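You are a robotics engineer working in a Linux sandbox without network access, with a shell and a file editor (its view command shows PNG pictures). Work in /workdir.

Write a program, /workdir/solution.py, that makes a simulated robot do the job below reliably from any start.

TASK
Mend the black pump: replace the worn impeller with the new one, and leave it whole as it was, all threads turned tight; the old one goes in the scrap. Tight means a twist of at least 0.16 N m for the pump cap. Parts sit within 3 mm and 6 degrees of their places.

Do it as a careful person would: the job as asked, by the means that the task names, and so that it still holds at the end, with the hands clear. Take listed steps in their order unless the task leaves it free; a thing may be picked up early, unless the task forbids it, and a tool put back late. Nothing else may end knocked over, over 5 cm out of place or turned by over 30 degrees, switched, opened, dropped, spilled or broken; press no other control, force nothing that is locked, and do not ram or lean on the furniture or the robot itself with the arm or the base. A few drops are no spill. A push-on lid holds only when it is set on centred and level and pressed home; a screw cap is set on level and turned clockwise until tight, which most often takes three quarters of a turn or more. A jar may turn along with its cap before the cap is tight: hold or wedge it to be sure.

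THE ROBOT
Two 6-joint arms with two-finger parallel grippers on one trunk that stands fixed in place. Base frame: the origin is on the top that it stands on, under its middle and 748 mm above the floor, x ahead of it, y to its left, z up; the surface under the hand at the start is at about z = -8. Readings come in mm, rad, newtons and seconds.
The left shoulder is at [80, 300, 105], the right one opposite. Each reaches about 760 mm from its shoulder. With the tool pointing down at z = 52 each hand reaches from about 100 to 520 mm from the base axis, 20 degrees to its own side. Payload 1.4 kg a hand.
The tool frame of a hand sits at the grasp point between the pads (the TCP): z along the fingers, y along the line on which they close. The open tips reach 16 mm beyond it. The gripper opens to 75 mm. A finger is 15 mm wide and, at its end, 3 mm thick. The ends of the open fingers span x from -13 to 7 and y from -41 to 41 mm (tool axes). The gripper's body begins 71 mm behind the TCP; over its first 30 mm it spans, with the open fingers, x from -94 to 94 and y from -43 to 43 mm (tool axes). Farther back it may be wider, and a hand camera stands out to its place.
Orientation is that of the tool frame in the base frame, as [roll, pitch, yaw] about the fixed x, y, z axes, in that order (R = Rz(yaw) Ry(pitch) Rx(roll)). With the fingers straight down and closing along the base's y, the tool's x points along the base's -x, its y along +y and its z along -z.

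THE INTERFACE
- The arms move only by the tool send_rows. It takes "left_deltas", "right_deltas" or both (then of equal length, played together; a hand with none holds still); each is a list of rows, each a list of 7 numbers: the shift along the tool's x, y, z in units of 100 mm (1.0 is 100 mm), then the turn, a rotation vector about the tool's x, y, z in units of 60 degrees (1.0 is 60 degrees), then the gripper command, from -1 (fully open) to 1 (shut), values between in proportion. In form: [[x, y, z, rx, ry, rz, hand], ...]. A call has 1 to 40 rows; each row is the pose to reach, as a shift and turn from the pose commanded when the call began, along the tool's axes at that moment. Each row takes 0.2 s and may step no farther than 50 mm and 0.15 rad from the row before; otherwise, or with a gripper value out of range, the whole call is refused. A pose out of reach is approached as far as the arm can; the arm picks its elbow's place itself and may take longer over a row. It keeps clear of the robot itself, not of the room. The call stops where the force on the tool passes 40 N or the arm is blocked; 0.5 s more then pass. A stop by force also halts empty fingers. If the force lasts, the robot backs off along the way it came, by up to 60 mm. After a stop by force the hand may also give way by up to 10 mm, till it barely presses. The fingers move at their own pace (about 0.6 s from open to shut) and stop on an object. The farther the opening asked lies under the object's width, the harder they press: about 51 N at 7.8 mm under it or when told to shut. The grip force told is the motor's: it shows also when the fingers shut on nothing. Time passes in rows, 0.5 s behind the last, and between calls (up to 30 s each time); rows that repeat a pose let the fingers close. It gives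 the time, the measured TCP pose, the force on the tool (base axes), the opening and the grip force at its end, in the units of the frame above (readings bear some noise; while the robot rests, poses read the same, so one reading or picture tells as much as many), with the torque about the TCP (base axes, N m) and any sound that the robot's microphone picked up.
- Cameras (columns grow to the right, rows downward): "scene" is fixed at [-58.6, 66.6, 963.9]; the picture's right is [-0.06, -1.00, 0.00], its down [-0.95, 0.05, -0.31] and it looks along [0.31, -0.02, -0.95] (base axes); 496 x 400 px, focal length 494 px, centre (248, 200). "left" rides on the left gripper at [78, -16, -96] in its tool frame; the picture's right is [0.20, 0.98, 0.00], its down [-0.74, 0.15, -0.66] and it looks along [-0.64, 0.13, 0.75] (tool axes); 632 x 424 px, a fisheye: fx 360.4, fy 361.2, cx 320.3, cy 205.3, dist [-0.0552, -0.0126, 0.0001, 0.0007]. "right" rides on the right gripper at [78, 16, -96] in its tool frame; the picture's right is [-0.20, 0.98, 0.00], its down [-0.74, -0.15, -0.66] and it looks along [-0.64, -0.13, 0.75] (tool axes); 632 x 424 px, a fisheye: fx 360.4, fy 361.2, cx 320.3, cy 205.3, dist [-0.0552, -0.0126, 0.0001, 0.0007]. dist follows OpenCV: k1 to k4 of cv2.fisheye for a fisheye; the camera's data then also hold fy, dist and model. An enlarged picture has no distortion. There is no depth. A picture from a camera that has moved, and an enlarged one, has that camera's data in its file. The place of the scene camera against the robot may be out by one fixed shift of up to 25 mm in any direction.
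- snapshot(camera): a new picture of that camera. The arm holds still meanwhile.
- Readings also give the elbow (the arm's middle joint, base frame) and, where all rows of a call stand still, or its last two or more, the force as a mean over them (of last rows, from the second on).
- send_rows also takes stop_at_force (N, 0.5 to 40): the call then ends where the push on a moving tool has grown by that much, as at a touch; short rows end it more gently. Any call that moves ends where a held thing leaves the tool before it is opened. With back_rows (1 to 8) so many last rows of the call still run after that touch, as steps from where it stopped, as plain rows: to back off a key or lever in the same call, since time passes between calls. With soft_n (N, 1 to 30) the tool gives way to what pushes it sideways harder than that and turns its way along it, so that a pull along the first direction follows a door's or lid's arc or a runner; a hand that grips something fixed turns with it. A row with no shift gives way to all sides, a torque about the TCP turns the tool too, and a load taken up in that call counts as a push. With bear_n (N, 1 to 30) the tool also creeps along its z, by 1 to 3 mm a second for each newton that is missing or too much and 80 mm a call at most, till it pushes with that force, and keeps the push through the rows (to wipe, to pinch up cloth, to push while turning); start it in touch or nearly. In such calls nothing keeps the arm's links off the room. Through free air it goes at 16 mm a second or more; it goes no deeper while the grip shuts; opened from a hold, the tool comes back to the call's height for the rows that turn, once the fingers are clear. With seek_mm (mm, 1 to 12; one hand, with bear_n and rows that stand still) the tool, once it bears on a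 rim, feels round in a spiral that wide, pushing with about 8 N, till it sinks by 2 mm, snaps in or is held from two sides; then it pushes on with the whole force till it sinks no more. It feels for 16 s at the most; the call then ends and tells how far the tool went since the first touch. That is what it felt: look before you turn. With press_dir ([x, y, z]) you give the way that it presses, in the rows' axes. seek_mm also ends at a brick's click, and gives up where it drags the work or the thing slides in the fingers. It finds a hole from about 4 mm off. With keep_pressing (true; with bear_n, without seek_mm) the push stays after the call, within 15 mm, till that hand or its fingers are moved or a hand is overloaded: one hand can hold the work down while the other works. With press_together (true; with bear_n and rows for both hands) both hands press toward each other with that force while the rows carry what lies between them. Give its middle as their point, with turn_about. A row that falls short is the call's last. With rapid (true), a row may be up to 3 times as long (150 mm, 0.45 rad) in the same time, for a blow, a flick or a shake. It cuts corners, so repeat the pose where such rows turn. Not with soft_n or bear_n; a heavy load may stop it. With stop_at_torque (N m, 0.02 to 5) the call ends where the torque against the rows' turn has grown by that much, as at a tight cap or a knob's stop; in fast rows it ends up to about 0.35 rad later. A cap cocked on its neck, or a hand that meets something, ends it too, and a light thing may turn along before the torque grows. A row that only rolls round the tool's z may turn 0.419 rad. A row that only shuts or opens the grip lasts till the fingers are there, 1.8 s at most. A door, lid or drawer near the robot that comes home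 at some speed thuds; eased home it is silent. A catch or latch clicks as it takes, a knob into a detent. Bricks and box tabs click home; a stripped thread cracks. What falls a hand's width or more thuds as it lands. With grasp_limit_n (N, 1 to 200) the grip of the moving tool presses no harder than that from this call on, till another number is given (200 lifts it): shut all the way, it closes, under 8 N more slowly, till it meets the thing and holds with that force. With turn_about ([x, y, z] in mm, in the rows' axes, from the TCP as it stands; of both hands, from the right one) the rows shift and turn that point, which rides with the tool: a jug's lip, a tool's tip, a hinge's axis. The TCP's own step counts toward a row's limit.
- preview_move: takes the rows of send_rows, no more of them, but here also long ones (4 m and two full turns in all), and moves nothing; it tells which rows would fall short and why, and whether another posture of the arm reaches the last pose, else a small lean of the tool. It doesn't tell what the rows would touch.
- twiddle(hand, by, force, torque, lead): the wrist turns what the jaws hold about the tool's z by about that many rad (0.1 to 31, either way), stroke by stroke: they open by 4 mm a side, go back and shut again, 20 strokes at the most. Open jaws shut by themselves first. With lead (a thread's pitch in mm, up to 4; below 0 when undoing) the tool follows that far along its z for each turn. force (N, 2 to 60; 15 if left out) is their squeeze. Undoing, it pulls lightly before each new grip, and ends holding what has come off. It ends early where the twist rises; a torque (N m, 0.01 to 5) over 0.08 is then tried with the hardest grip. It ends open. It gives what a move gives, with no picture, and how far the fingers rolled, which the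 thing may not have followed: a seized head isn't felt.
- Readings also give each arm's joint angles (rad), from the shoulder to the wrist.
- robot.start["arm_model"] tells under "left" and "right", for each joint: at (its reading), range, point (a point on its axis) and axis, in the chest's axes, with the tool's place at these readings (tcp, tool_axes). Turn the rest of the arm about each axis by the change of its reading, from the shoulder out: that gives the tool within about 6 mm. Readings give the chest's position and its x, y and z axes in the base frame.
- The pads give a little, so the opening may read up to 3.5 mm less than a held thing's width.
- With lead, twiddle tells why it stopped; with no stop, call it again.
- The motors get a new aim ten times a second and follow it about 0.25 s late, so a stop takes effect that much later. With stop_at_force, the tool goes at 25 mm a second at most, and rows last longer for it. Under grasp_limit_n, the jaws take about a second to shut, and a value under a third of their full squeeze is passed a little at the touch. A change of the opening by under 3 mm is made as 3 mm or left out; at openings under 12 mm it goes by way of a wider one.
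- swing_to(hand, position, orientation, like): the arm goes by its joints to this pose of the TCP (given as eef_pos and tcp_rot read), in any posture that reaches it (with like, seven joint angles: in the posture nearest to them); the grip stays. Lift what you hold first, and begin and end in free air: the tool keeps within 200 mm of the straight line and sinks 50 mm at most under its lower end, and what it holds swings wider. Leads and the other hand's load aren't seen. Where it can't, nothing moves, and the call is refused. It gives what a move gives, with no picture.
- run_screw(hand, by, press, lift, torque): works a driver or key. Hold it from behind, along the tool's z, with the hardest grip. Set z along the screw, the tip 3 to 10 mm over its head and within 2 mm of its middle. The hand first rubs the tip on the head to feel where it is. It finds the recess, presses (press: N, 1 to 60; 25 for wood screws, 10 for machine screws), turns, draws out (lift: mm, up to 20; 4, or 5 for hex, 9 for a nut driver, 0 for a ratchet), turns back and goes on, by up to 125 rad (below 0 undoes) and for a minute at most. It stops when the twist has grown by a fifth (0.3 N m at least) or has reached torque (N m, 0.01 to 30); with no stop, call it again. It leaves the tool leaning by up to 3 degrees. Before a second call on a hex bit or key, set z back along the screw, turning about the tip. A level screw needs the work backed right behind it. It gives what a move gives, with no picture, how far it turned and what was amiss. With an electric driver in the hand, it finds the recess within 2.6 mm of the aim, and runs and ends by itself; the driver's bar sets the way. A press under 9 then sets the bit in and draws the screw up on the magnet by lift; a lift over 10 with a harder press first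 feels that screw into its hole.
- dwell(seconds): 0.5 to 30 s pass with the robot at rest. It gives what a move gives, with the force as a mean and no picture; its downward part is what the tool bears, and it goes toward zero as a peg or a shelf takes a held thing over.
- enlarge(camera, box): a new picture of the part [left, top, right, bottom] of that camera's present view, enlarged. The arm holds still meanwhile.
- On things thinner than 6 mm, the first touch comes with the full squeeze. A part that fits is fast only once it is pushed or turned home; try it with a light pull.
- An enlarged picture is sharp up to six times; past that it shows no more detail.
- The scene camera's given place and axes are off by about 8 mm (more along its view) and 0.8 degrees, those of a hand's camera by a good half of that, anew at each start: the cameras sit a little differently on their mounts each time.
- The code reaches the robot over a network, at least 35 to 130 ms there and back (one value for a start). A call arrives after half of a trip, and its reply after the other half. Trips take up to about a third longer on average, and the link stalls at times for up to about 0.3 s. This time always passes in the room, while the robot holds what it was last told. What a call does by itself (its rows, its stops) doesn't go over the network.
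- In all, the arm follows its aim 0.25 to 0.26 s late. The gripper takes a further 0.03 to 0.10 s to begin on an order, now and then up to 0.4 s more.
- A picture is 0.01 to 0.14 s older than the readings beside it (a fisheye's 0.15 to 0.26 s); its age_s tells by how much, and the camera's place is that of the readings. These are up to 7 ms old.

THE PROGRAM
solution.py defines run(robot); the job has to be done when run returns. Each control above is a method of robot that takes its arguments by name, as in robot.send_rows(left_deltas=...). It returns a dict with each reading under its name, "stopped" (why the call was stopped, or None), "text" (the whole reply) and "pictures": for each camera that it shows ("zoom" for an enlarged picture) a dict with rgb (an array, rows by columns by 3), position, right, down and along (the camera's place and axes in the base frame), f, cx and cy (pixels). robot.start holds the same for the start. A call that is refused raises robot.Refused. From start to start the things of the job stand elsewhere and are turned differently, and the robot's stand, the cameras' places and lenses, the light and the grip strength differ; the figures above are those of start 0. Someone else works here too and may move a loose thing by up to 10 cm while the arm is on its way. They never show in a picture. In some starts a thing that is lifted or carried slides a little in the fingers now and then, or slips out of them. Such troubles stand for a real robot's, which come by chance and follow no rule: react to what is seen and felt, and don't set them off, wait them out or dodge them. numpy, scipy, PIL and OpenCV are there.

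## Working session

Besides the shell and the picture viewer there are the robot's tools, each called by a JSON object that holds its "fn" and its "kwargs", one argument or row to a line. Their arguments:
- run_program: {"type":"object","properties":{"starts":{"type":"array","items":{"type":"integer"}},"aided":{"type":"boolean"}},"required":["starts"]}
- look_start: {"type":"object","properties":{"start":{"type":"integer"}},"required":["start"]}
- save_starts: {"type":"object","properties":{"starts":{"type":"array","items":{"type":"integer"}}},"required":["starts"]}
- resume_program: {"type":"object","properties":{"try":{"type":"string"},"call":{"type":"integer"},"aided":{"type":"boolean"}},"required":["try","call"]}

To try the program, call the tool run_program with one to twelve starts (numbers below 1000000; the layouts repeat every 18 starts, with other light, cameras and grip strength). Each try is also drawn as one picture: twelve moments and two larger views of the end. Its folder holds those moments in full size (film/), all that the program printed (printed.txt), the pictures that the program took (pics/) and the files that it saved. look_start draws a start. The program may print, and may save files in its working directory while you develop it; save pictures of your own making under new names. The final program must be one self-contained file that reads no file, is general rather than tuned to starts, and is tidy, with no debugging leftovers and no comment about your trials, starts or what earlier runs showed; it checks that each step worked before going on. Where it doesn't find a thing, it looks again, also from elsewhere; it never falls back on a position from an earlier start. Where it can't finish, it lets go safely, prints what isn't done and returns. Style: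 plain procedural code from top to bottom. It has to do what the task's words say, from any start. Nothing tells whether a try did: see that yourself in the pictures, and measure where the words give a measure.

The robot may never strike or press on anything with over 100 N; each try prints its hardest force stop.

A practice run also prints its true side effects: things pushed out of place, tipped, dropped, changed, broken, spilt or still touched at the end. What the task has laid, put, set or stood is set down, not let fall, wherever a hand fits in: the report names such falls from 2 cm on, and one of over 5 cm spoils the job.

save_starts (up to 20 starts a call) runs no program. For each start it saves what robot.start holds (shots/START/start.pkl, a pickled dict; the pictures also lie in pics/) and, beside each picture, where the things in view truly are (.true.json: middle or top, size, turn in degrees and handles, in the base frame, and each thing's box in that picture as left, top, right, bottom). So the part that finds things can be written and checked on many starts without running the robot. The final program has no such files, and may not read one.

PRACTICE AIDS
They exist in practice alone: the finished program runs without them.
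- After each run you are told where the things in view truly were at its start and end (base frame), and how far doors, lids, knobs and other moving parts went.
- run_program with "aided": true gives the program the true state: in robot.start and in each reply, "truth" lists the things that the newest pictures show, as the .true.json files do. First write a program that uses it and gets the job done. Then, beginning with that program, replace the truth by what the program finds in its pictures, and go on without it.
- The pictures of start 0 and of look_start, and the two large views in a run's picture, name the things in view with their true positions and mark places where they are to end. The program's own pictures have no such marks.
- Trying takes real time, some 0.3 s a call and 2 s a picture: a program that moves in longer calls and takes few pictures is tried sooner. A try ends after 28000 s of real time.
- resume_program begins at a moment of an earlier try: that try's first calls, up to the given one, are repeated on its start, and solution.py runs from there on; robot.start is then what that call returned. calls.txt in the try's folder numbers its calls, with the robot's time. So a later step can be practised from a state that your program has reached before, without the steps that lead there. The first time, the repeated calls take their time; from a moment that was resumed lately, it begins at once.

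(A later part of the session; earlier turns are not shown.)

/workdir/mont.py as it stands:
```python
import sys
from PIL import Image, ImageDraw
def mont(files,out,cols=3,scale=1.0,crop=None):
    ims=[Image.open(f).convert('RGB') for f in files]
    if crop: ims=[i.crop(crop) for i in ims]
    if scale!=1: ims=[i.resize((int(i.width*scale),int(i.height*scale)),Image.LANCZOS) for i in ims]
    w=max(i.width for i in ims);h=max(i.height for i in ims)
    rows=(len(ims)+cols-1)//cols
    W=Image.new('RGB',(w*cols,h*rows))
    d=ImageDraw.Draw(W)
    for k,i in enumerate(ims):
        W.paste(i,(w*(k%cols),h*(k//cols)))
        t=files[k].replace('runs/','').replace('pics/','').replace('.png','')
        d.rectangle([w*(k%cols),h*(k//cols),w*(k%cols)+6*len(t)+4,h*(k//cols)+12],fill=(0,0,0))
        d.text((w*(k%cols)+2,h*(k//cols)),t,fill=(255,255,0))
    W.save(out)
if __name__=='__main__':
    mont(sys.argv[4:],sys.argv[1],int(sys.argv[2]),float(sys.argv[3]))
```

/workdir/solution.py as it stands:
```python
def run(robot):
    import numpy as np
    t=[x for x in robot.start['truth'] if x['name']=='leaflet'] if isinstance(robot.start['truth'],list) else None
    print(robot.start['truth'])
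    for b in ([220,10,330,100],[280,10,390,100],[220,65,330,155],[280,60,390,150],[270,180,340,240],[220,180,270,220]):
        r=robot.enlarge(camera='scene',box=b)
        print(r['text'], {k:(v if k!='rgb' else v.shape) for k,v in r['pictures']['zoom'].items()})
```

View /workdir/pics/m.png

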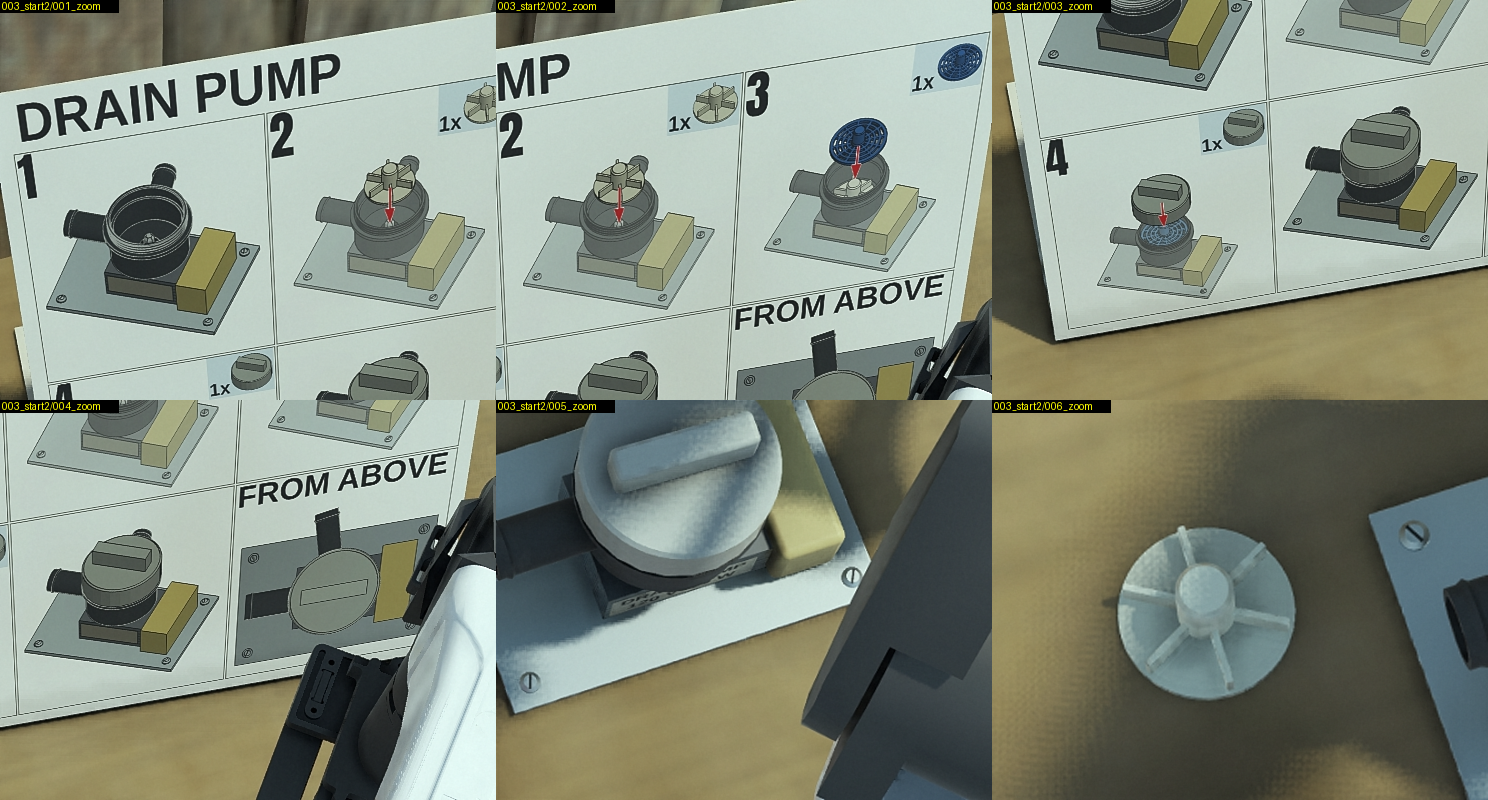

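```bash
cd /workdir; cat > lib0.py <<'E'
import numpy as np, pickle
from scipy.spatial.transform import Rotation as Rot
np.set_printoptions(precision=2,suppress=True,linewidth=200)
S={'log':[]}
def note(r,tag=''):
    S['r']=r
    S['log'].append((tag,r))
    return r
def pose(h):
    r=S['r']; return np.array(r[h+'_eef_pos'],float), Rot.from_euler('xyz',r[h+'_tcp_rot']).as_matrix()
def down(yaw):
    return Rot.from_euler('z',yaw).as_matrix()@np.diag([-1.,1,-1])
def show(h,tag=''):
    r=S['r']; p,R=pose(h)
    print(f"{tag:14s} t={r['time_s']:.1f} p={p} z={R[:,2]*57.3} yaw={np.degrees(np.arctan2(-R[1,0],-R[0,0])):.1f} F={r[h+'_wrist_force']} T={r[h+'_wrist_torque']} gap={r[h+'_finger_gap']} g={r[h+'_grip_force']} q={r[h+'_joint angles']} {r['stopped']}")
def rel(h,d,w,step=30,astep=0.12,hold=0,**kw):
    n=int(max(1,np.ceil(np.linalg.norm(d)/step),np.ceil(np.linalg.norm(w)/astep)))
    rows=[list(np.array(d)*k/n/100)+list(np.array(w)*k/n/(np.pi/3))+[S[h]] for k in range(1,n+1)]
    rows+= [rows[-1]]*hold
    r=note(S['robot'].send_rows(**{h+'_deltas':rows},**kw))
    return r
def go(h,p1,R1,**kw):
    p,R=pose(h)
    return rel(h,R.T@(np.array(p1)-p),Rot.from_matrix(R.T@R1).as_rotvec(),**kw)
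def grip(h,gap,n=1,**kw):
    S[h]=float(np.clip(1-2*gap/75,-1,1))
    return note(S['robot'].send_rows(**{h+'_deltas':[[0]*6+[S[h]]]*n},**kw))
def snap(c,tag=''):
    r=S['robot'].snapshot(camera=c); S['log'].append((tag,dict(r,state={k:v for k,v in S['r'].items() if k!='pictures'}))); return r
def zoom(c,box,tag=''):
    r=S['robot'].enlarge(camera=c,box=box); S['log'].append((tag,dict(r,state={k:v for k,v in S['r'].items() if k!='pictures'}))); return r
def truth(r,name):
    for t in r.get('truth',[]):
        if t['name']==name: return t
def init(robot):
    S['robot']=robot; note(robot.start); S['left']=S['right']=-1.
def dump():
    pickle.dump(S['log'],open('log.pkl','wb'))
E
cat > e1.py <<'E'
def run(robot):
    init(robot); h='left'
    c=np.array(truth(robot.start,'pump cap')['centre'])
    p,R=pose(h)
    r=go(h,p+[-60,0,90],R); show(h,'up'); print(r['text'], r.keys(), r['pictures'].keys())
    for k in range(3):
        go(h,c+[0,0,110],down(0)); show(h,'hover')
    r=snap(h,'h110'); print(r['text'],r.keys(),r['truth'])
    for dz in (70,45):
        for k in range(2):
            go(h,c+[0,0,dz],down(0)); show(h,'hover')
        snap(h,'h%d'%dz)
    r=zoom(h,[200,20,480,220]); print(r['text'],{k:v for k,v in r['pictures']['zoom'].items() if k!='rgb'})
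    for d in ([1,0,0],)*5+([-1,0,0],)*8+([0,1,0],)*5+([0,-1,0],)*8+([0,0,-1],)*5+([0,0,1],)*8:
        rel(h,d,[0,0,0]); show(h,str(d))
    for yaw in (1.0,-1.0):
        for k in range(2):
            go(h,c+[0,0,60],down(yaw)); show(h,'hover')
        snap(h,'yaw')
    for g in (50,25,12,0):
        grip(h,g); show(h,'grip'); snap(h,'g%d'%g)
    dump()
E
cat lib0.py e1.py > solution.py
```

```text
(no output)
```

{"fn": "run_program", "kwargs": {
  "starts": [0],
  "aided": true
}}

```text
start 0: the program ran to its end; ended at 57 s after 65 calls; force stops 0; side effects: none; picture: runs/004_start0/film.png
truly, at the start (base frame, mm): new impeller middle [253.0, -163.0, 4.0], turned 133.0 degrees; pump cap middle [287.0, 86.0, 86.0], turned -56.0 degrees; scrap tray top [191.0, 251.0, -4.0], turned -117.0 degrees; scrap middle [191.0, 251.0, 5.0], turned -117.0 degrees; leaflet middle [571.0, 74.0, 125.0], turned -102.0 degrees
truly, at the end (base frame, mm): new impeller middle [253.0, -163.0, 4.0], turned 133.0 degrees; pump cap middle [287.0, 86.0, 86.0], turned -56.0 degrees; scrap tray top [191.0, 251.0, -4.0], turned -117.0 degrees; scrap middle [191.0, 251.0, 5.0], turned -117.0 degrees; leaflet middle [571.0, 74.0, 125.0], turned -102.0 degrees
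93, 0.0, 1.457, 1.372, 1.576, 0.66] None
[0, 0, 1]      t=40.3 p=[293.   81.9 131.8] z=[  0.97  -0.5  -57.29] yaw=-0.6 F=[-0.7, 1.1, 0.5] T=[0.05, 0.02, -0.05] gap=75.0 g=0.0 q=[0.67, 0.293, 0.0, 1.457, 1.372, 1.576, 0.66] None
[0, 0, 1]      t=41.2 p=[293.1  81.8 131.7] z=[  1.08  -0.5  -57.29] yaw=-0.6 F=[1.6, -0.1, 1.4] T=[0.02, 0.0, -0.03] gap=75.0 g=0.0 q=[0.67, 0.293, 0.0, 1.457, 1.37, 1.576, 0.66] None
[0, 0, 1]      t=42.0 p=[293.4  81.6 131.7] z=[  1.08  -0.5  -57.29] yaw=-0.6 F=[0.2, -0.1, 1.1] T=[0.04, 0.02, 0.0] gap=75.0 g=0.1 q=[0.67, 0.293, 0.0, 1.457, 1.368, 1.576, 0.66] None
[0, 0, 1]      t=42.9 p=[294.   81.  131.3] z=[  1.31  -0.62 -57.28] yaw=-0.6 F=[1.2, 1.0, 0.8] T=[0.03, 0.08, 0.01] gap=75.0 g=0.1 q=[0.67, 0.293, 0.0, 1.457, 1.365, 1.576, 0.66] None
[0, 0, 1]      t=43.8 p=[293.9  81.2 130.1] z=[  1.31  -0.62 -57.28] yaw=-0.6 F=[1.4, -0.5, 1.5] T=[0.05, 0.05, -0.03] gap=75.0 g=0.0 q=[0.67, 0.293, 0.0, 1.464, 1.36, 1.576, 0.66] None
hover          t=46.3 p=[289.7  81.  137.7] z=[ -0.1    0.42 -57.3 ] yaw=55.0 F=[3.6, -3.9, 1.6] T=[-0.03, -0.05, -0.05] gap=75.0 g=0.1 q=[0.625, 0.164, 0.0, 1.595, 1.386, 1.576, 1.587] None
hover          t=47.1 p=[287.   85.7 146.2] z=[  0.3    0.09 -57.3 ] yaw=58.2 F=[2.9, -2.9, 2.0] T=[-0.02, -0.07, -0.06] gap=75.0 g=0.1 q=[0.618, 0.129, 0.0, 1.604, 1.405, 1.576, 1.632] None
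hover          t=51.3 p=[284.5  92.3 149.4] z=[  0.17  -0.38 -57.3 ] yaw=-53.5 F=[-4.3, 3.3, -3.3] T=[-0.04, -0.07, 0.08] gap=75.0 g=0.1 q=[0.768, 0.298, 0.0, 1.382, 1.454, 1.567, -0.166] None
hover          t=52.3 p=[287.   86.8 145. ] z=[ -0.37   0.1  -57.3 ] yaw=-58.2 F=[-3.4, 3.2, -2.2] T=[-0.05, -0.04, 0.1] gap=75.0 g=0.2 q=[0.785, 0.33, 0.0, 1.361, 1.457, 1.567, -0.23] None
grip           t=53.5 p=[287.2  86.9 145. ] z=[ -0.42   0.08 -57.3 ] yaw=-58.5 F=[-2.8, 3.8, -3.7] T=[-0.01, -0.05, 0.05] gap=50.0 g=0.1 q=[0.785, 0.328, 0.0, 1.361, 1.457, 1.567, -0.236] None
grip           t=54.8 p=[287.5  86.7 145.5] z=[ -0.27   0.04 -57.3 ] yaw=-58.6 F=[-3.3, 3.4, -2.8] T=[-0.01, -0.07, 0.04] gap=25.1 g=0.0 q=[0.785, 0.33, 0.0, 1.36, 1.457, 1.567, -0.237] None
grip           t=56.1 p=[287.5  86.6 145.5] z=[ -0.27   0.04 -57.3 ] yaw=-58.6 F=[-2.7, 2.7, -1.6] T=[0.03, -0.05, 0.04] gap=12.0 g=0.1 q=[0.785, 0.328, 0.0, 1.36, 1.457, 1.567, -0.237] None
grip           t=57.1 p=[287.5  86.6 145.5] z=[ -0.27   0.04 -57.3 ] yaw=-58.6 F=[-1.4, 3.0, -2.3] T=[0.01, -0.02, 0.03] gap=0.0 g=39.1 q=[0.785, 0.328, 0.0, 1.36, 1.457, 1.567, -0.237] None
```

```bash
cd /workdir; head -n 62 runs/004_start0/printed.txt | cut -c1-700 | sed 's/gap=75.0 g=0.[0-9]//; s/T=\[[^]]*\]//' | head -70; ls runs/004_start0 runs/004_start0/pics | tr '\n' ' '
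```

```text
up             t=1.3 p=[364.7 293.5 158.4] z=[ -1.09  -0.61 -57.29] yaw=0.1 F=[1.7, 0.1, 0.6]   q=[0.012, 0.326, 0.0, 1.314, 1.52, 1.559, 0.016] None
time_s: 1.3
left_eef_pos: [364.7, 293.5, 158.4]
left_tcp_rot: [-3.131, -0.019, -3.14]
left_wrist_force: [1.7, 0.1, 0.6]
left_wrist_torque: [0.0, -0.04, -0.05]
left_finger_gap: 75.0
left_grip_force: 0.1
left_joint angles: [0.012, 0.326, 0.0, 1.314, 1.52, 1.559, 0.016]
left_elbow: [164.8, 299.1, 355.0]
left hand out of reach, approached as far as the arm can: row 3 (row 3: joint 4 at its end (1 is at the shoulder); short by 19.0 mm and 0.0 rad)
right_eef_pos: [397.6, -294.1, 121.3]
right_tcp_rot: [3.129, -0.022, 3.138]
right_wrist_force: [-0.4, 0.1, -0.6]
right_wrist_torque: [0.05, -0.01, 0.01]
right_finger_gap: 75.0
right_grip_force: 0.1
right_joint angles: [0.009, 0.452, 0.0, 1.286, 1.424, 1.557, 0.012]
right_elbow: [194.9, -299.0, 342.0]
left joints allow a turn about the tool's z of: [2.094, -2.094]
chest position: [0.4, -0.0, 105.0]
chest axes: [[1.0, 0.0, 0.0], [0.0, 1.0, 0.0], [0.0, 0.0, 1.0]] dict_keys(['stopped', 'text', 'time_s', 'left_eef_pos', 'left_tcp_rot', 'left_wrist_force', 'left_wrist_torque', 'left_finger_gap', 'left_grip_force', 'left_joint angles', 'left_elbow', 'left hand out of reach, approached as far as the arm can', 'right_eef_pos', 'right_tcp_rot', 'right_wrist_force', 'right_wrist_torque', 'right_finger_gap', 'right_grip_force', 'right_joint angles', 'right_elbow', "left joints allow a turn about the tool's z of", 'chest position', 'chest axes', 'truth', 'pictures']) dict_keys([])
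hover          t=2.5 p=[348.6 241.4 169.1] z=[  0.11  -0.84 -57.29] yaw=-0.6 F=[4.8, 0.2, 2.0]   q=[0.169, 0.267, 0.0, 1.346, 1.525, 1.557, 0.159] None
hover          t=3.6 p=[336.9 214.3 171.7] z=[  0.4   -0.72 -57.29] yaw=-0.4 F=[5.0, -0.9, 3.1]   q=[0.257, 0.241, 0.0, 1.367, 1.525, 1.56, 0.25] None
hover          t=4.5 p=[329.8 197.8 172.2] z=[  0.28  -0.61 -57.3 ] yaw=-0.4 F=[3.9, -1.1, 1.2]   q=[0.311, 0.234, 0.0, 1.374, 1.527, 1.562, 0.304] None
taken dict_keys(['stopped', 'text', 'taken', 'truth', 'pictures']) [{'name': 'new impeller', 'centre': [253.0, -163.0, 4.0], 'size': [48.0, 48.0, 24.0], 'yaw': 133.0, 'tilt': 0, 'foot_top_z': [-8.0, 16.0]}, {'name': 'pump cap', 'centre': [287.0, 86.0, 86.0], 'size': [74.0, 74.0, 43.0], 'yaw': -56.0, 'tilt': 0, 'foot_top_z': [65.0, 108.0]}, {'name': 'scrap tray', 'top': [191.0, 251.0, -4.0], 'size': [124.0, 94.0], 'yaw': -117.0}, {'name': 'scrap', 'centre': [191.0, 251.0, 5.0], 'size': [130.0, 100.0, 25.0], 'yaw': -117.0, 'tilt': 0, 'foot_top_z': [-8.0, 17.0]}, {'name': 'leaflet', 'centre': [571.0, 74.0, 125.0], 'size': [420.0, 193.0, 265.0], 'yaw': -102.0, 'tilt': 0, 'foot_top_z': [-8.0, 258
hover          t=6.3 p=[278.8  91.  160.7] z=[ -0.58  -0.2  -57.3 ] yaw=-0.7 F=[-4.2, 3.1, -3.5]   q=[0.668, 0.262, 0.0, 1.388, 1.497, 1.562, 0.656] None
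hover          t=7.3 p=[287.1  85.9 156.4] z=[ -0.01   0.38 -57.3 ] yaw=1.0 F=[-4.3, 2.7, -3.6]   q=[0.67, 0.295, 0.0, 1.361, 1.491, 1.576, 0.686] None
hover          t=8.4 p=[288.8  84.6 132.4] z=[  0.11   0.38 -57.3 ] yaw=1.0 F=[2.8, -1.0, 1.5]   q=[0.67, 0.293, 0.0, 1.459, 1.393, 1.576, 0.686] None
hover          t=9.2 p=[291.3  82.8 129.5] z=[  0.63  -0.2  -57.3 ] yaw=0.3 F=[1.9, -2.2, 1.2]   q=[0.67, 0.293, 0.0, 1.468, 1.37, 1.576, 0.675] None
1.86 times; it has an f, cx and cy of its own {'position': array([213.1,  66.8, 224.3]), 'right': array([-0.21,  0.98, -0.01]), 'down': array([0.73, 0.16, 0.67]), 'along': array([ 0.65,  0.13, -0.75]), 'f': 669.5, 'cx': 264.2, 'cy': 513.9, 'age_s': 0.173}
[1, 0, 0]      t=10.5 p=[290.6  83.  128.1] z=[  0.52  -0.09 -57.3 ] yaw=0.2 F=[2.1, -1.4, 2.6]   q=[0.67, 0.293, 0.0, 1.475, 1.367, 1.576, 0.674] None
[1, 0, 0]      t=11.6 p=[290.1  83.3 127.3] z=[  0.52  -0.02 -57.3 ] yaw=0.2 F=[3.8, -1.3, 2.5]   q=[0.67, 0.291, 0.0, 1.478, 1.365, 1.576, 0.674] None
[1, 0, 0]      t=12.5 p=[290.1  83.3 127.2] z=[  0.52  -0.02 -57.3 ] yaw=0.2 F=[3.7, -1.6, 1.9]   q=[0.67, 0.291, 0.0, 1.478, 1.365, 1.576, 0.674] None
[1, 0, 0]      t=13.3 p=[289.5  83.7 126.1] z=[  0.29   0.21 -57.3 ] yaw=0.1 F=[4.2, -2.4, 1.6]   q=[0.672, 0.291, 0.0, 1.485, 1.363, 1.576, 0.674] None
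[1, 0, 0]      t=14.2 p=[288.2  83.1 125.3] z=[  0.23   0.21 -57.3 ] yaw=-0.1 F=[4.7, -1.8, 1.9]   q=[0.675, 0.291, 0.0, 1.489, 1.361, 1.576, 0.674] None
[-1, 0, 0]     t=15.0 p=[288.3  83.  125.3] z=[  0.23   0.21 -57.3 ] yaw=-0.1 F=[3.4, -2.4, 2.1]   q=[0.675, 0.291, 0.0, 1.489, 1.361, 1.576, 0.674] None
[-1, 0, 0]     t=15.9 p=[288.7  83.  125.2] z=[  0.23   0.21 -57.3 ] yaw=-0.0 F=[3.8, -2.5, 1.4]   q=[0.674, 0.291, 0.0, 1.489, 1.36, 1.576, 0.674] None
[-1, 0, 0]     t=16.8 p=[289.1  83.1 124.9] z=[  0.34   0.09 -57.3 ] yaw=-0.0 F=[2.6, -1.4, 0.5]   q=[0.674, 0.291, 0.0, 1.487, 1.36, 1.576, 0.674] None
[-1, 0, 0]     t=17.6 p=[289.3  83.3 124.9] z=[  0.34   0.09 -57.3 ] yaw=-0.0 F=[0.8, -1.0, 0.3]   q=[0.672, 0.293, 0.0, 1.487, 1.36, 1.576, 0.674] None
[-1, 0, 0]     t=18.5 p=[289.6  83.6 124.9] z=[  0.29   0.21 -57.3 ] yaw=0.1 F=[-0.7, -0.2, -0.8]   q=[0.672, 0.293, 0.0, 1.487, 1.36, 1.576, 0.672] None
[-1, 0, 0]     t=19.4 p=[289.7  83.9 125. ] z=[  0.29   0.21 -57.3 ] yaw=0.1 F=[-1.7, 1.7, -1.2]   q=[0.67, 0.293, 0.0, 1.487, 1.36, 1.576, 0.672] None
[-1, 0, 0]     t=20.2 p=[290.   84.2 125. ] z=[  0.17   0.21 -57.3 ] yaw=-0.0 F=[-2.8, 1.6, -2.5]   q=[0.67, 0.293, 0.0, 1.487, 1.36, 1.576, 0.67] None
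[-1, 0, 0]     t=21.1 p=[290.   84.4 125. ] z=[  0.17   0.21 -57.3 ] yaw=-0.0 F=[-2.2, 1.1, -1.6]   q=[0.67, 0.293, 0.0, 1.487, 1.36, 1.576, 0.668] None
[0, 1, 0]      t=22.0 p=[290.2  84.7 124.9] z=[  0.29   0.2  -57.3 ] yaw=-0.2 F=[-1.7, 0.4, -1.6]   q=[0.668, 0.293, 0.0, 1.487, 1.36, 1.576, 0.667] None
[0, 1, 0]      t=22.9 p=[290.2  84.7 124.9] z=[  0.29   0.2  -57.3 ] yaw=-0.2 F=[-2.8, 0.9, -1.7]   q=[0.668, 0.293, 0.0, 1.487, 1.36, 1.576, 0.665] None
[0, 1, 0]      t=23.7 p=[290.3  84.9 124.9] z=[  0.29   0.2  -57.3 ] yaw=-0.3 F=[-1.6, 0.8, -1.5]   q=[0.668, 0.293, 0.0, 1.487, 1.36, 1.576, 0.663] None
[0, 1, 0]      t=24.6 p=[291.   85.5 125.1] z=[  0.29   0.2  -57.3 ] yaw=-0.3 F=[-0.9, -0.6, 0.5]   q=[0.665, 0.293, 0.0, 1.487, 1.36, 1.576, 0.66] None
[0, 1, 0]      t=25.5 p=[291.3  86.  125.1] z=[  0.29   0.2  -57.3 ] yaw=-0.3 F=[0.0, -2.1, -0.1]   q=[0.663, 0.293, 0.0, 1.487, 1.36, 1.576, 0.658] None
[0, -1, 0]     t=26.3 p=[291.3  86.  125.1] z=[  0.29   0.2  -57.3 ] yaw=-0.3 F=[0.4, -0.4, -0.4]   q=[0.663, 0.293, 0.0, 1.487, 1.36, 1.576, 0.658] None
[0, -1, 0]     t=27.2 p=[291.2  85.9 125.1] z=[  0.29   0.2  -57.3 ] yaw=-0.3 F=[0.1, 0.7, -1.7]   q=[0.665, 0.293, 0.0, 1.487, 1.36, 1.576, 0.658] None
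[0, -1, 0]     t=28.1 p=[291.1  85.8 125.1] z=[  0.29   0.2  -57.3 ] yaw=-0.4 F=[-1.2, 1.4, 0.1]   q=[0.665, 0.293, 0.0, 1.487, 1.36, 1.576, 0.658] None
[0, -1, 0]     t=28.9 p=[290.9  85.5 125.1] z=[  0.17   0.2  -57.3 ] yaw=-0.4 F=[-2.0, 1.2, -1.0]   q=[0.667, 0.293, 0.0, 1.487, 1.36, 1.576, 0.658] None
[0, -1, 0]     t=29.8 p=[290.5  85.1 125.1] z=[  0.17   0.2  -57.3 ] yaw=-0.5 F=[-2.4, 1.6, -1.2]   q=[0.668, 0.293, 0.0, 1.487, 1.36, 1.576, 0.66] None
[0, -1, 0]     t=30.7 p=[290.1  84.8 125.1] z=[  0.17   0.2  -57.3 ] yaw=-0.5 F=[-2.9, 1.8, -2.1]   q=[0.668, 0.293, 0.0, 1.487, 1.36, 1.576, 0.66] None
[0, -1, 0]     t=31.5 p=[291.1  83.7 126.2] z=[  0.52   0.03 -57.3 ] yaw=-0.6 F=[-2.7, 2.9, -1.9]   q=[0.668, 0.293, 0.0, 1.482, 1.36, 1.576, 0.66] None
[0, -1, 0]     t=32.4 p=[291.5  83.5 126.6] z=[  0.57  -0.1  -57.3 ] yaw=-0.6 F=[-2.8, 4.0, -3.1]   q=[0.67, 0.293, 0.0, 1.478, 1.36, 1.576, 0.66] None
[0, 0, -1]     t=33.2 p=[291.9  83.3 127.4] z=[  0.69  -0.21 -57.3 ] yaw=-0.6 F=[-3.2, 3.4, -2.3]   q=[0.67, 0.293, 0.0, 1.477, 1.36, 1.576, 0.66] None
[0, 0, -1]     t=34.1 p=[292.6  82.4 128.5] z=[  0.91  -0.33 -57.29] yaw=-0.6 F=[-3.8, 4.1, -3.2]   q=[0.67, 0.293, 0.0, 1.471, 1.361, 1.576, 0.66] None
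[0, 0, -1]     t=35.0 p=[292.8  81.9 129.3] z=[  0.97  -0.45 -57.29] yaw=-0.6 F=[-3.0, 3.8, -2.7]   q=[0.67, 0.293, 0.0, 1.468, 1.361, 1.576, 0.66] None
[0, 0, -1]     t=36.0 p=[293.5  81.6 130.8] z=[  1.08  -0.5  -57.29] yaw=-0.6 F=[-3.5, 3.2, -2.9]   q=[0.67, 0.293, 0.0, 1.461, 1.367, 1.576, 0.66] None
[0, 0, -1]     t=36.9 p=[292.9  82.  131.9] z=[  0.97  -0.39 -57.29] yaw=-0.6 F=[-3.4, 3.4, -2.7]   q=[0.67, 0.293, 0.0, 1.457, 1.372, 1.576, 0.66] None
runs/004_start0: calls.txt film film.png log.pkl pics printed.txt solution.py  runs/004_start0/pics: 000_left.json 000_left.png 000_right.json 000_right.png 000_scene.json 000_scene.png 005_left.json 005_left.png 009_left.json 009_left.png 012_left.json 012_left.png 013_zoom.json 013_zoom.png 062_left.json 062_left.png 066_left.json 066_left.png 068_left.json 068_left.png 070_left.json 070_left.png 072_left.json 072_left.png 075_left.json 075_left.png 
```

```bash
cd /workdir; P=runs/004_start0/pics; python3 mont.py pics/m.png 3 0.8 $P/005_left.png $P/009_left.png $P/012_left.png $P/013_zoom.png $P/062_left.png $P/066_left.png $P/070_left.png $P/072_left.png $P/075_left.png; head -5 runs/004_start0/calls.txt
```

```text
1 1.3 s send_rows
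2 2.5 s send_rows
3 3.6 s send_rows
4 4.5 s send_rows
5 4.6 s snapshot
```

View /workdir/pics/m.png

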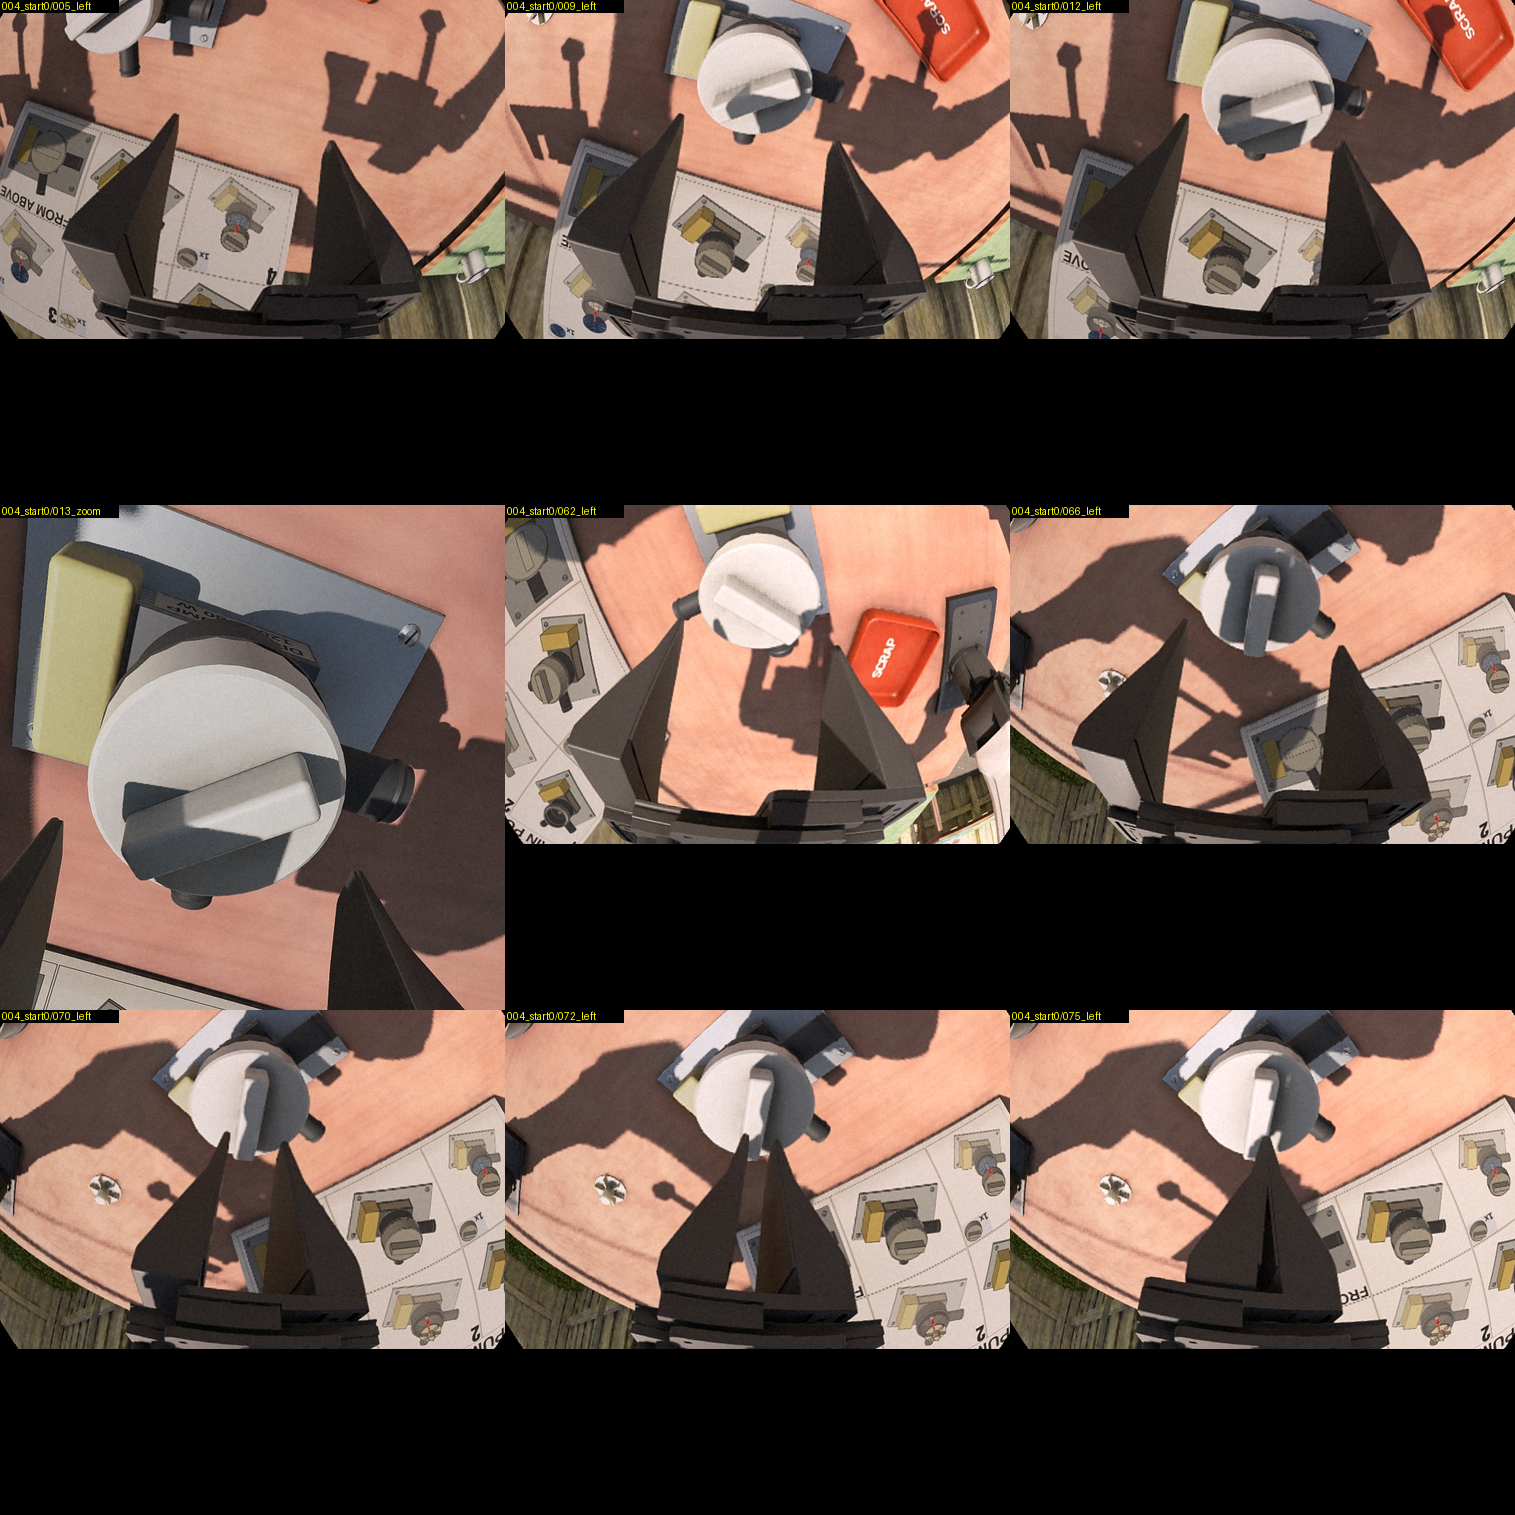

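```bash
cd /workdir; cat > vis.py <<'E'
import numpy as np, cv2, json, pickle
from PIL import Image
np.set_printoptions(precision=2,suppress=True,linewidth=200)
def load(path):
    p=json.load(open(path.replace('.png','.json'))); p={k:(np.array(v) if isinstance(v,list) else v) for k,v in p.items()}
    p['rgb']=np.array(Image.open(path).convert('RGB')); return p
def axes(p):
    A=np.array([p['right'],p['down'],p['along']],float).T
    u,s,vt=np.linalg.svd(A); return u@vt
def projc(p,C):
    C=np.asarray(C,float)
    if p.get('model')=='fisheye':
        r=np.hypot(C[...,0],C[...,1])+1e-9; th=np.arctan2(r,C[...,2]); k=p['dist']
        td=th*(1+k[0]*th**2+k[1]*th**4+k[2]*th**6+k[3]*th**8)
        return np.stack([p['f']*td*C[...,0]/r+p['cx'],p['fy']*td*C[...,1]/r+p['cy']],-1)
    return np.stack([p['f']*C[...,0]/C[...,2]+p['cx'],p['f']*C[...,1]/C[...,2]+p['cy']],-1)
def proj(p,X): return projc(p,(np.asarray(X,float)-p['position'])@axes(p))
def circ(c,r,n=90):
    a=np.linspace(0,2*np.pi,n); return np.array(c)+r*np.stack([np.cos(a),np.sin(a),0*a],1)
def draw(img,uv,col=(0,255,0),s=1):
    cv2.polylines(img,[np.round((uv*s-0.5)*16).astype(np.int32)],False,col,1,cv2.LINE_AA,4)
E
cat > t.py <<'E'
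from vis import *
out=[]
for n in ['012_left','062_left','066_left','013_zoom']:
    p=load(f'runs/004_start0/pics/{n}.png'); im=p['rgb'].copy()
    for z,r in ((92,37),(65,37)): draw(im,proj(p,circ([287,86,z],r)))
    a=np.radians(-56);u=np.array([np.cos(a),np.sin(a),0]);v=np.array([-u[1],u[0],0])
    draw(im,proj(p,[np.array([287,86,108])+u*i*28+v*j*7 for i,j in((1,1),(1,-1),(-1,-1),(-1,1),(1,1))]))
    draw(im,proj(p,circ([253,-163,-6],24)))
    out.append(im[:424])
Image.fromarray(np.vstack([np.hstack(out[:2]),np.hstack(out[2:])])).save('pics/m.png')
E
python3 t.py
```

```text
(no output)
```

View /workdir/pics/m.png

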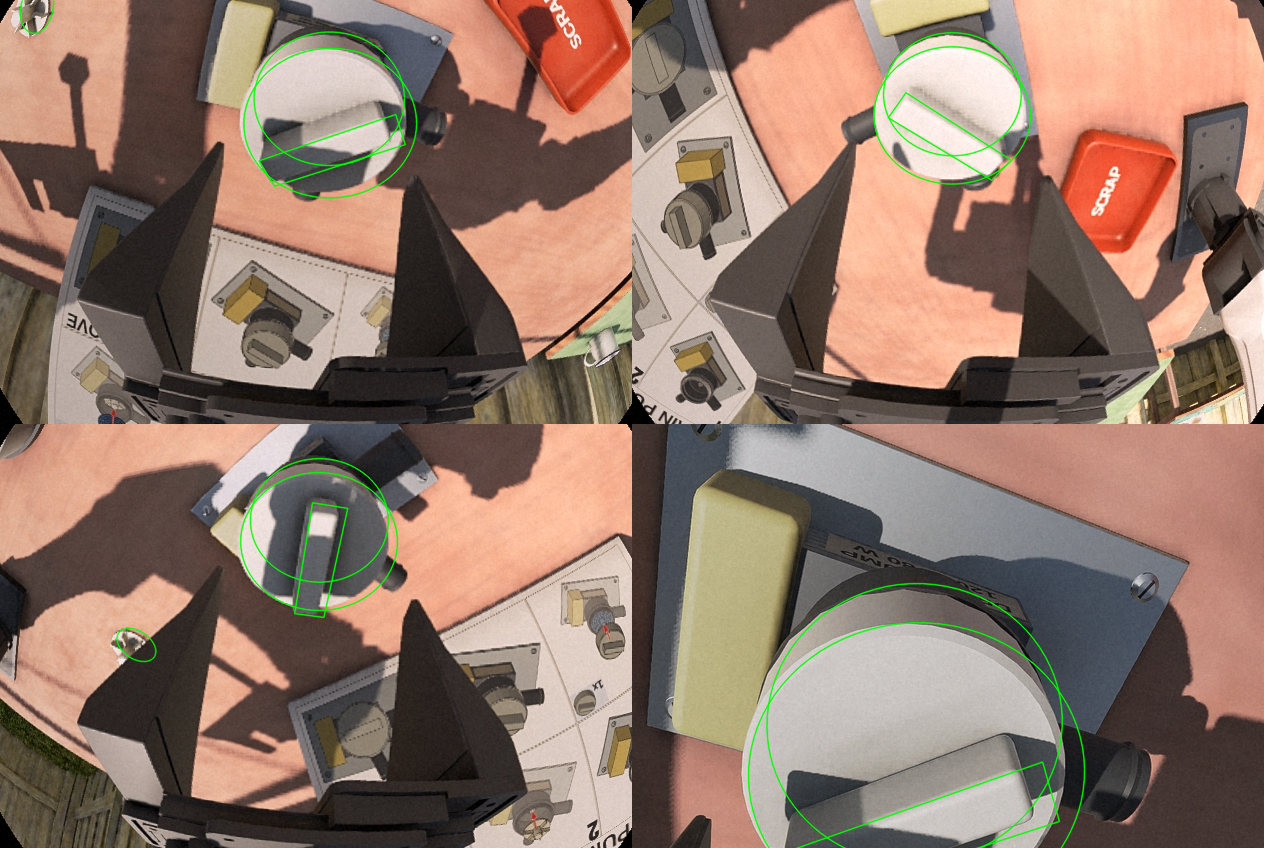

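```bash
cd /workdir; cat >> lib0.py <<'E'
def show(h,tag=''):
    r=S['r']; p,R=pose(h)
    print(f"{tag:8s} t={r['time_s']:.0f} p={p} z={np.round(R[:2,2]*57.3,1)} yaw={np.degrees(np.arctan2(-R[1,0],-R[0,0])):.1f} F={r[h+'_wrist_force']} Tz={r[h+'_wrist_torque'][2]} gap={r[h+'_finger_gap']} g={r[h+'_grip_force']} q7={r[h+'_joint angles'][6]} {r['stopped'] or ''}",[(k,v) for k,v in r.items() if not k.startswith(('left_','right_','chest','left joints','right joints')) and k not in ('stopped','text','time_s','truth','pictures')])
def tr(*names):
    for n in names:
        t=truth(S['r'],n)
        if t: print('     ',n,t['centre'],t['yaw'],t['tilt'],t['size'])
def goto(h,p,R,n=2,**kw):
    for k in range(n): go(h,p,R,**kw)
E
cat > e2.py <<'E'
def run(robot):
    init(robot); h='left'
    t=truth(robot.start,'pump cap'); c=np.array(t['centre']); y=np.radians(t['yaw'])
    p,R=pose(h)
    go(h,p+[-30,-30,35],R)
    goto(h,c+[0,0,60],down(y)); show(h,'hover')
    grip(h,40)
    goto(h,c+[2,2,22],down(y),step=10); show(h,'down')
    snap(h)
    for stroke in range(4):
        grip(h,0,n=3); show(h,'grip'); snap(h); tr('pump cap')
        while S['r'][h+'_joint angles'][6]<1.85:
            a=min(0.5,2.0-S['r'][h+'_joint angles'][6])
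            rel(h,[0,0,-a/6.28*3],[0,0,-a],astep=0.14); show(h,'turn'); tr('pump cap')
        z0=pose(h)[0][2]
        rel(h,[0,0,-12],[0,0,0],step=3); show(h,'pull'); tr('pump cap')
        rel(h,[0,0,-8],[0,0,0],step=3); show(h,'pull'); tr('pump cap')
        if pose(h)[0][2]-z0>12: break
        rel(h,[0,0,20],[0,0,0],step=3); show(h,'back')
        p,R=pose(h)
        grip(h,75,n=2)
        goto(h,p,R@Rot.from_rotvec([0,0,np.pi/2]).as_matrix(),n=1,astep=0.14)
        goto(h,p,R@Rot.from_rotvec([0,0,np.pi]).as_matrix(),astep=0.14); show(h,'regrip')
    snap(h)
    rel(h,[0,0,-20],[0,0,0],step=10); show(h,'lift'); tr('pump cap')
    snap(h)
    print(S['r']['truth'])
    dump()
E
cat lib0.py e2.py > solution.py
```

```text
(no output)
```

{"fn": "run_program", "kwargs": {
  "starts": [0],
  "aided": true
}}

```text
start 0: the program ran to its end; ended at 109 s after 72 calls; force stops 0; side effects: none; picture: runs/005_start0/film.png
truly, at the start (base frame, mm): new impeller middle [253.0, -163.0, 4.0], turned 133.0 degrees; pump cap middle [287.0, 86.0, 86.0], turned -56.0 degrees; scrap tray top [191.0, 251.0, -4.0], turned -117.0 degrees; scrap middle [191.0, 251.0, 5.0], turned -117.0 degrees; leaflet middle [571.0, 74.0, 125.0], turned -102.0 degrees
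truly, at the end (base frame, mm): new impeller middle [253.0, -163.0, 4.0], turned 133.0 degrees; pump cap middle [287.0, 86.0, 91.0], turned 167.0 degrees; scrap tray top [191.0, 251.0, -4.0], turned -117.0 degrees; scrap middle [191.0, 251.0, 5.0], turned -117.0 degrees; leaflet middle [571.0, 74.0, 125.0], turned -102.0 degrees
[74.0, 74.0, 43.0]
turn     t=87 p=[286.4  87.  114.2] z=[-0.7 -1. ] yaw=-46.5 F=[-4.8, 6.6, -0.1] Tz=-0.12 gap=53.5 g=50.5 q7=-0.059  []
      pump cap [287.0, 86.0, 90.0] 40.0 0 [74.0, 74.0, 43.0]
turn     t=88 p=[287.1  85.9 114.8] z=[-1.1 -0.9] yaw=-18.3 F=[1.1, 1.0, -0.6] Tz=-0.07 gap=53.5 g=50.8 q7=0.372  []
      pump cap [287.0, 85.0, 90.0] 68.0 0 [74.0, 74.0, 43.0]
turn     t=90 p=[286.5  84.9 115. ] z=[-1.2 -1. ] yaw=10.8 F=[2.3, 1.3, -0.3] Tz=-0.08 gap=53.3 g=49.9 q7=0.829  []
      pump cap [287.0, 85.0, 90.0] 97.0 0 [74.0, 74.0, 43.0]
turn     t=92 p=[286.9  84.6 115.2] z=[-1.  -0.9] yaw=38.9 F=[1.1, 0.8, 0.2] Tz=-0.06 gap=53.5 g=50.7 q7=1.292  []
      pump cap [287.0, 86.0, 91.0] 125.0 0 [74.0, 74.0, 43.0]
turn     t=93 p=[287.2  83.8 115.4] z=[-0.8 -1. ] yaw=68.2 F=[2.4, -1.8, -0.2] Tz=-0.1 gap=53.5 g=50.5 q7=1.801  []
      pump cap [287.0, 86.0, 91.0] 155.0 0 [74.0, 74.0, 43.0]
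turn     t=94 p=[287.5  83.9 115.5] z=[-0.9 -0.9] yaw=79.4 F=[1.1, -1.0, -1.2] Tz=-0.12 gap=53.5 g=50.9 q7=2.005  []
      pump cap [287.0, 86.0, 91.0] 166.0 0 [74.0, 74.0, 43.0]
pull     t=96 p=[287.   85.  115.9] z=[-1.1 -0.6] yaw=80.9 F=[-3.3, 2.2, -10.6] Tz=-0.1 gap=53.5 g=51.1 q7=2.032  []
      pump cap [287.0, 86.0, 91.0] 167.0 0 [74.0, 74.0, 43.0]
pull     t=97 p=[287.1  85.  116.2] z=[-1.2 -0.1] yaw=81.0 F=[-6.4, 2.5, -17.6] Tz=-0.05 gap=53.5 g=50.6 q7=2.039  []
      pump cap [287.0, 86.0, 91.0] 168.0 0 [74.0, 74.0, 43.0]
back     t=99 p=[288.1  84.4 115.5] z=[-0.9 -0.2] yaw=81.1 F=[3.8, -3.3, 1.9] Tz=-0.13 gap=53.3 g=50.8 q7=2.042  []
regrip   t=108 p=[288.3  84.6 116.1] z=[-1.3 -0.2] yaw=-100.2 F=[4.1, -3.2, 1.9] Tz=0.07 gap=75.0 g=0.0 q7=-0.894  []
lift     t=109 p=[288.2  85.3 129.3] z=[-1.3 -0.1] yaw=-100.4 F=[0.3, 0.7, -2.5] Tz=0.06 gap=75.0 g=0.0 q7=-0.897  []
      pump cap [287.0, 86.0, 91.0] 167.0 0 [74.0, 74.0, 43.0]
[{'name': 'new impeller', 'centre': [253.0, -163.0, 4.0], 'size': [48.0, 48.0, 24.0], 'yaw': 133.0, 'tilt': 0, 'foot_top_z': [-8.0, 16.0]}, {'name': 'pump cap', 'centre': [287.0, 86.0, 91.0], 'size': [74.0, 74.0, 43.0], 'yaw': 167.0, 'tilt': 0, 'foot_top_z': [70.0, 113.0]}, {'name': 'scrap tray', 'top': [191.0, 251.0, -4.0], 'size': [124.0, 94.0], 'yaw': -117.0}, {'name': 'scrap', 'centre': [191.0, 251.0, 5.0], 'size': [130.0, 100.0, 25.0], 'yaw': -117.0, 'tilt': 0, 'foot_top_z': [-8.0, 17.0]}, {'name': 'leaflet', 'centre': [571.0, 74.0, 125.0], 'size': [420.0, 193.0, 265.0], 'yaw': -102.0, 'tilt': 0, 'foot_top_z': [-8.0, 258.0]}]
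```

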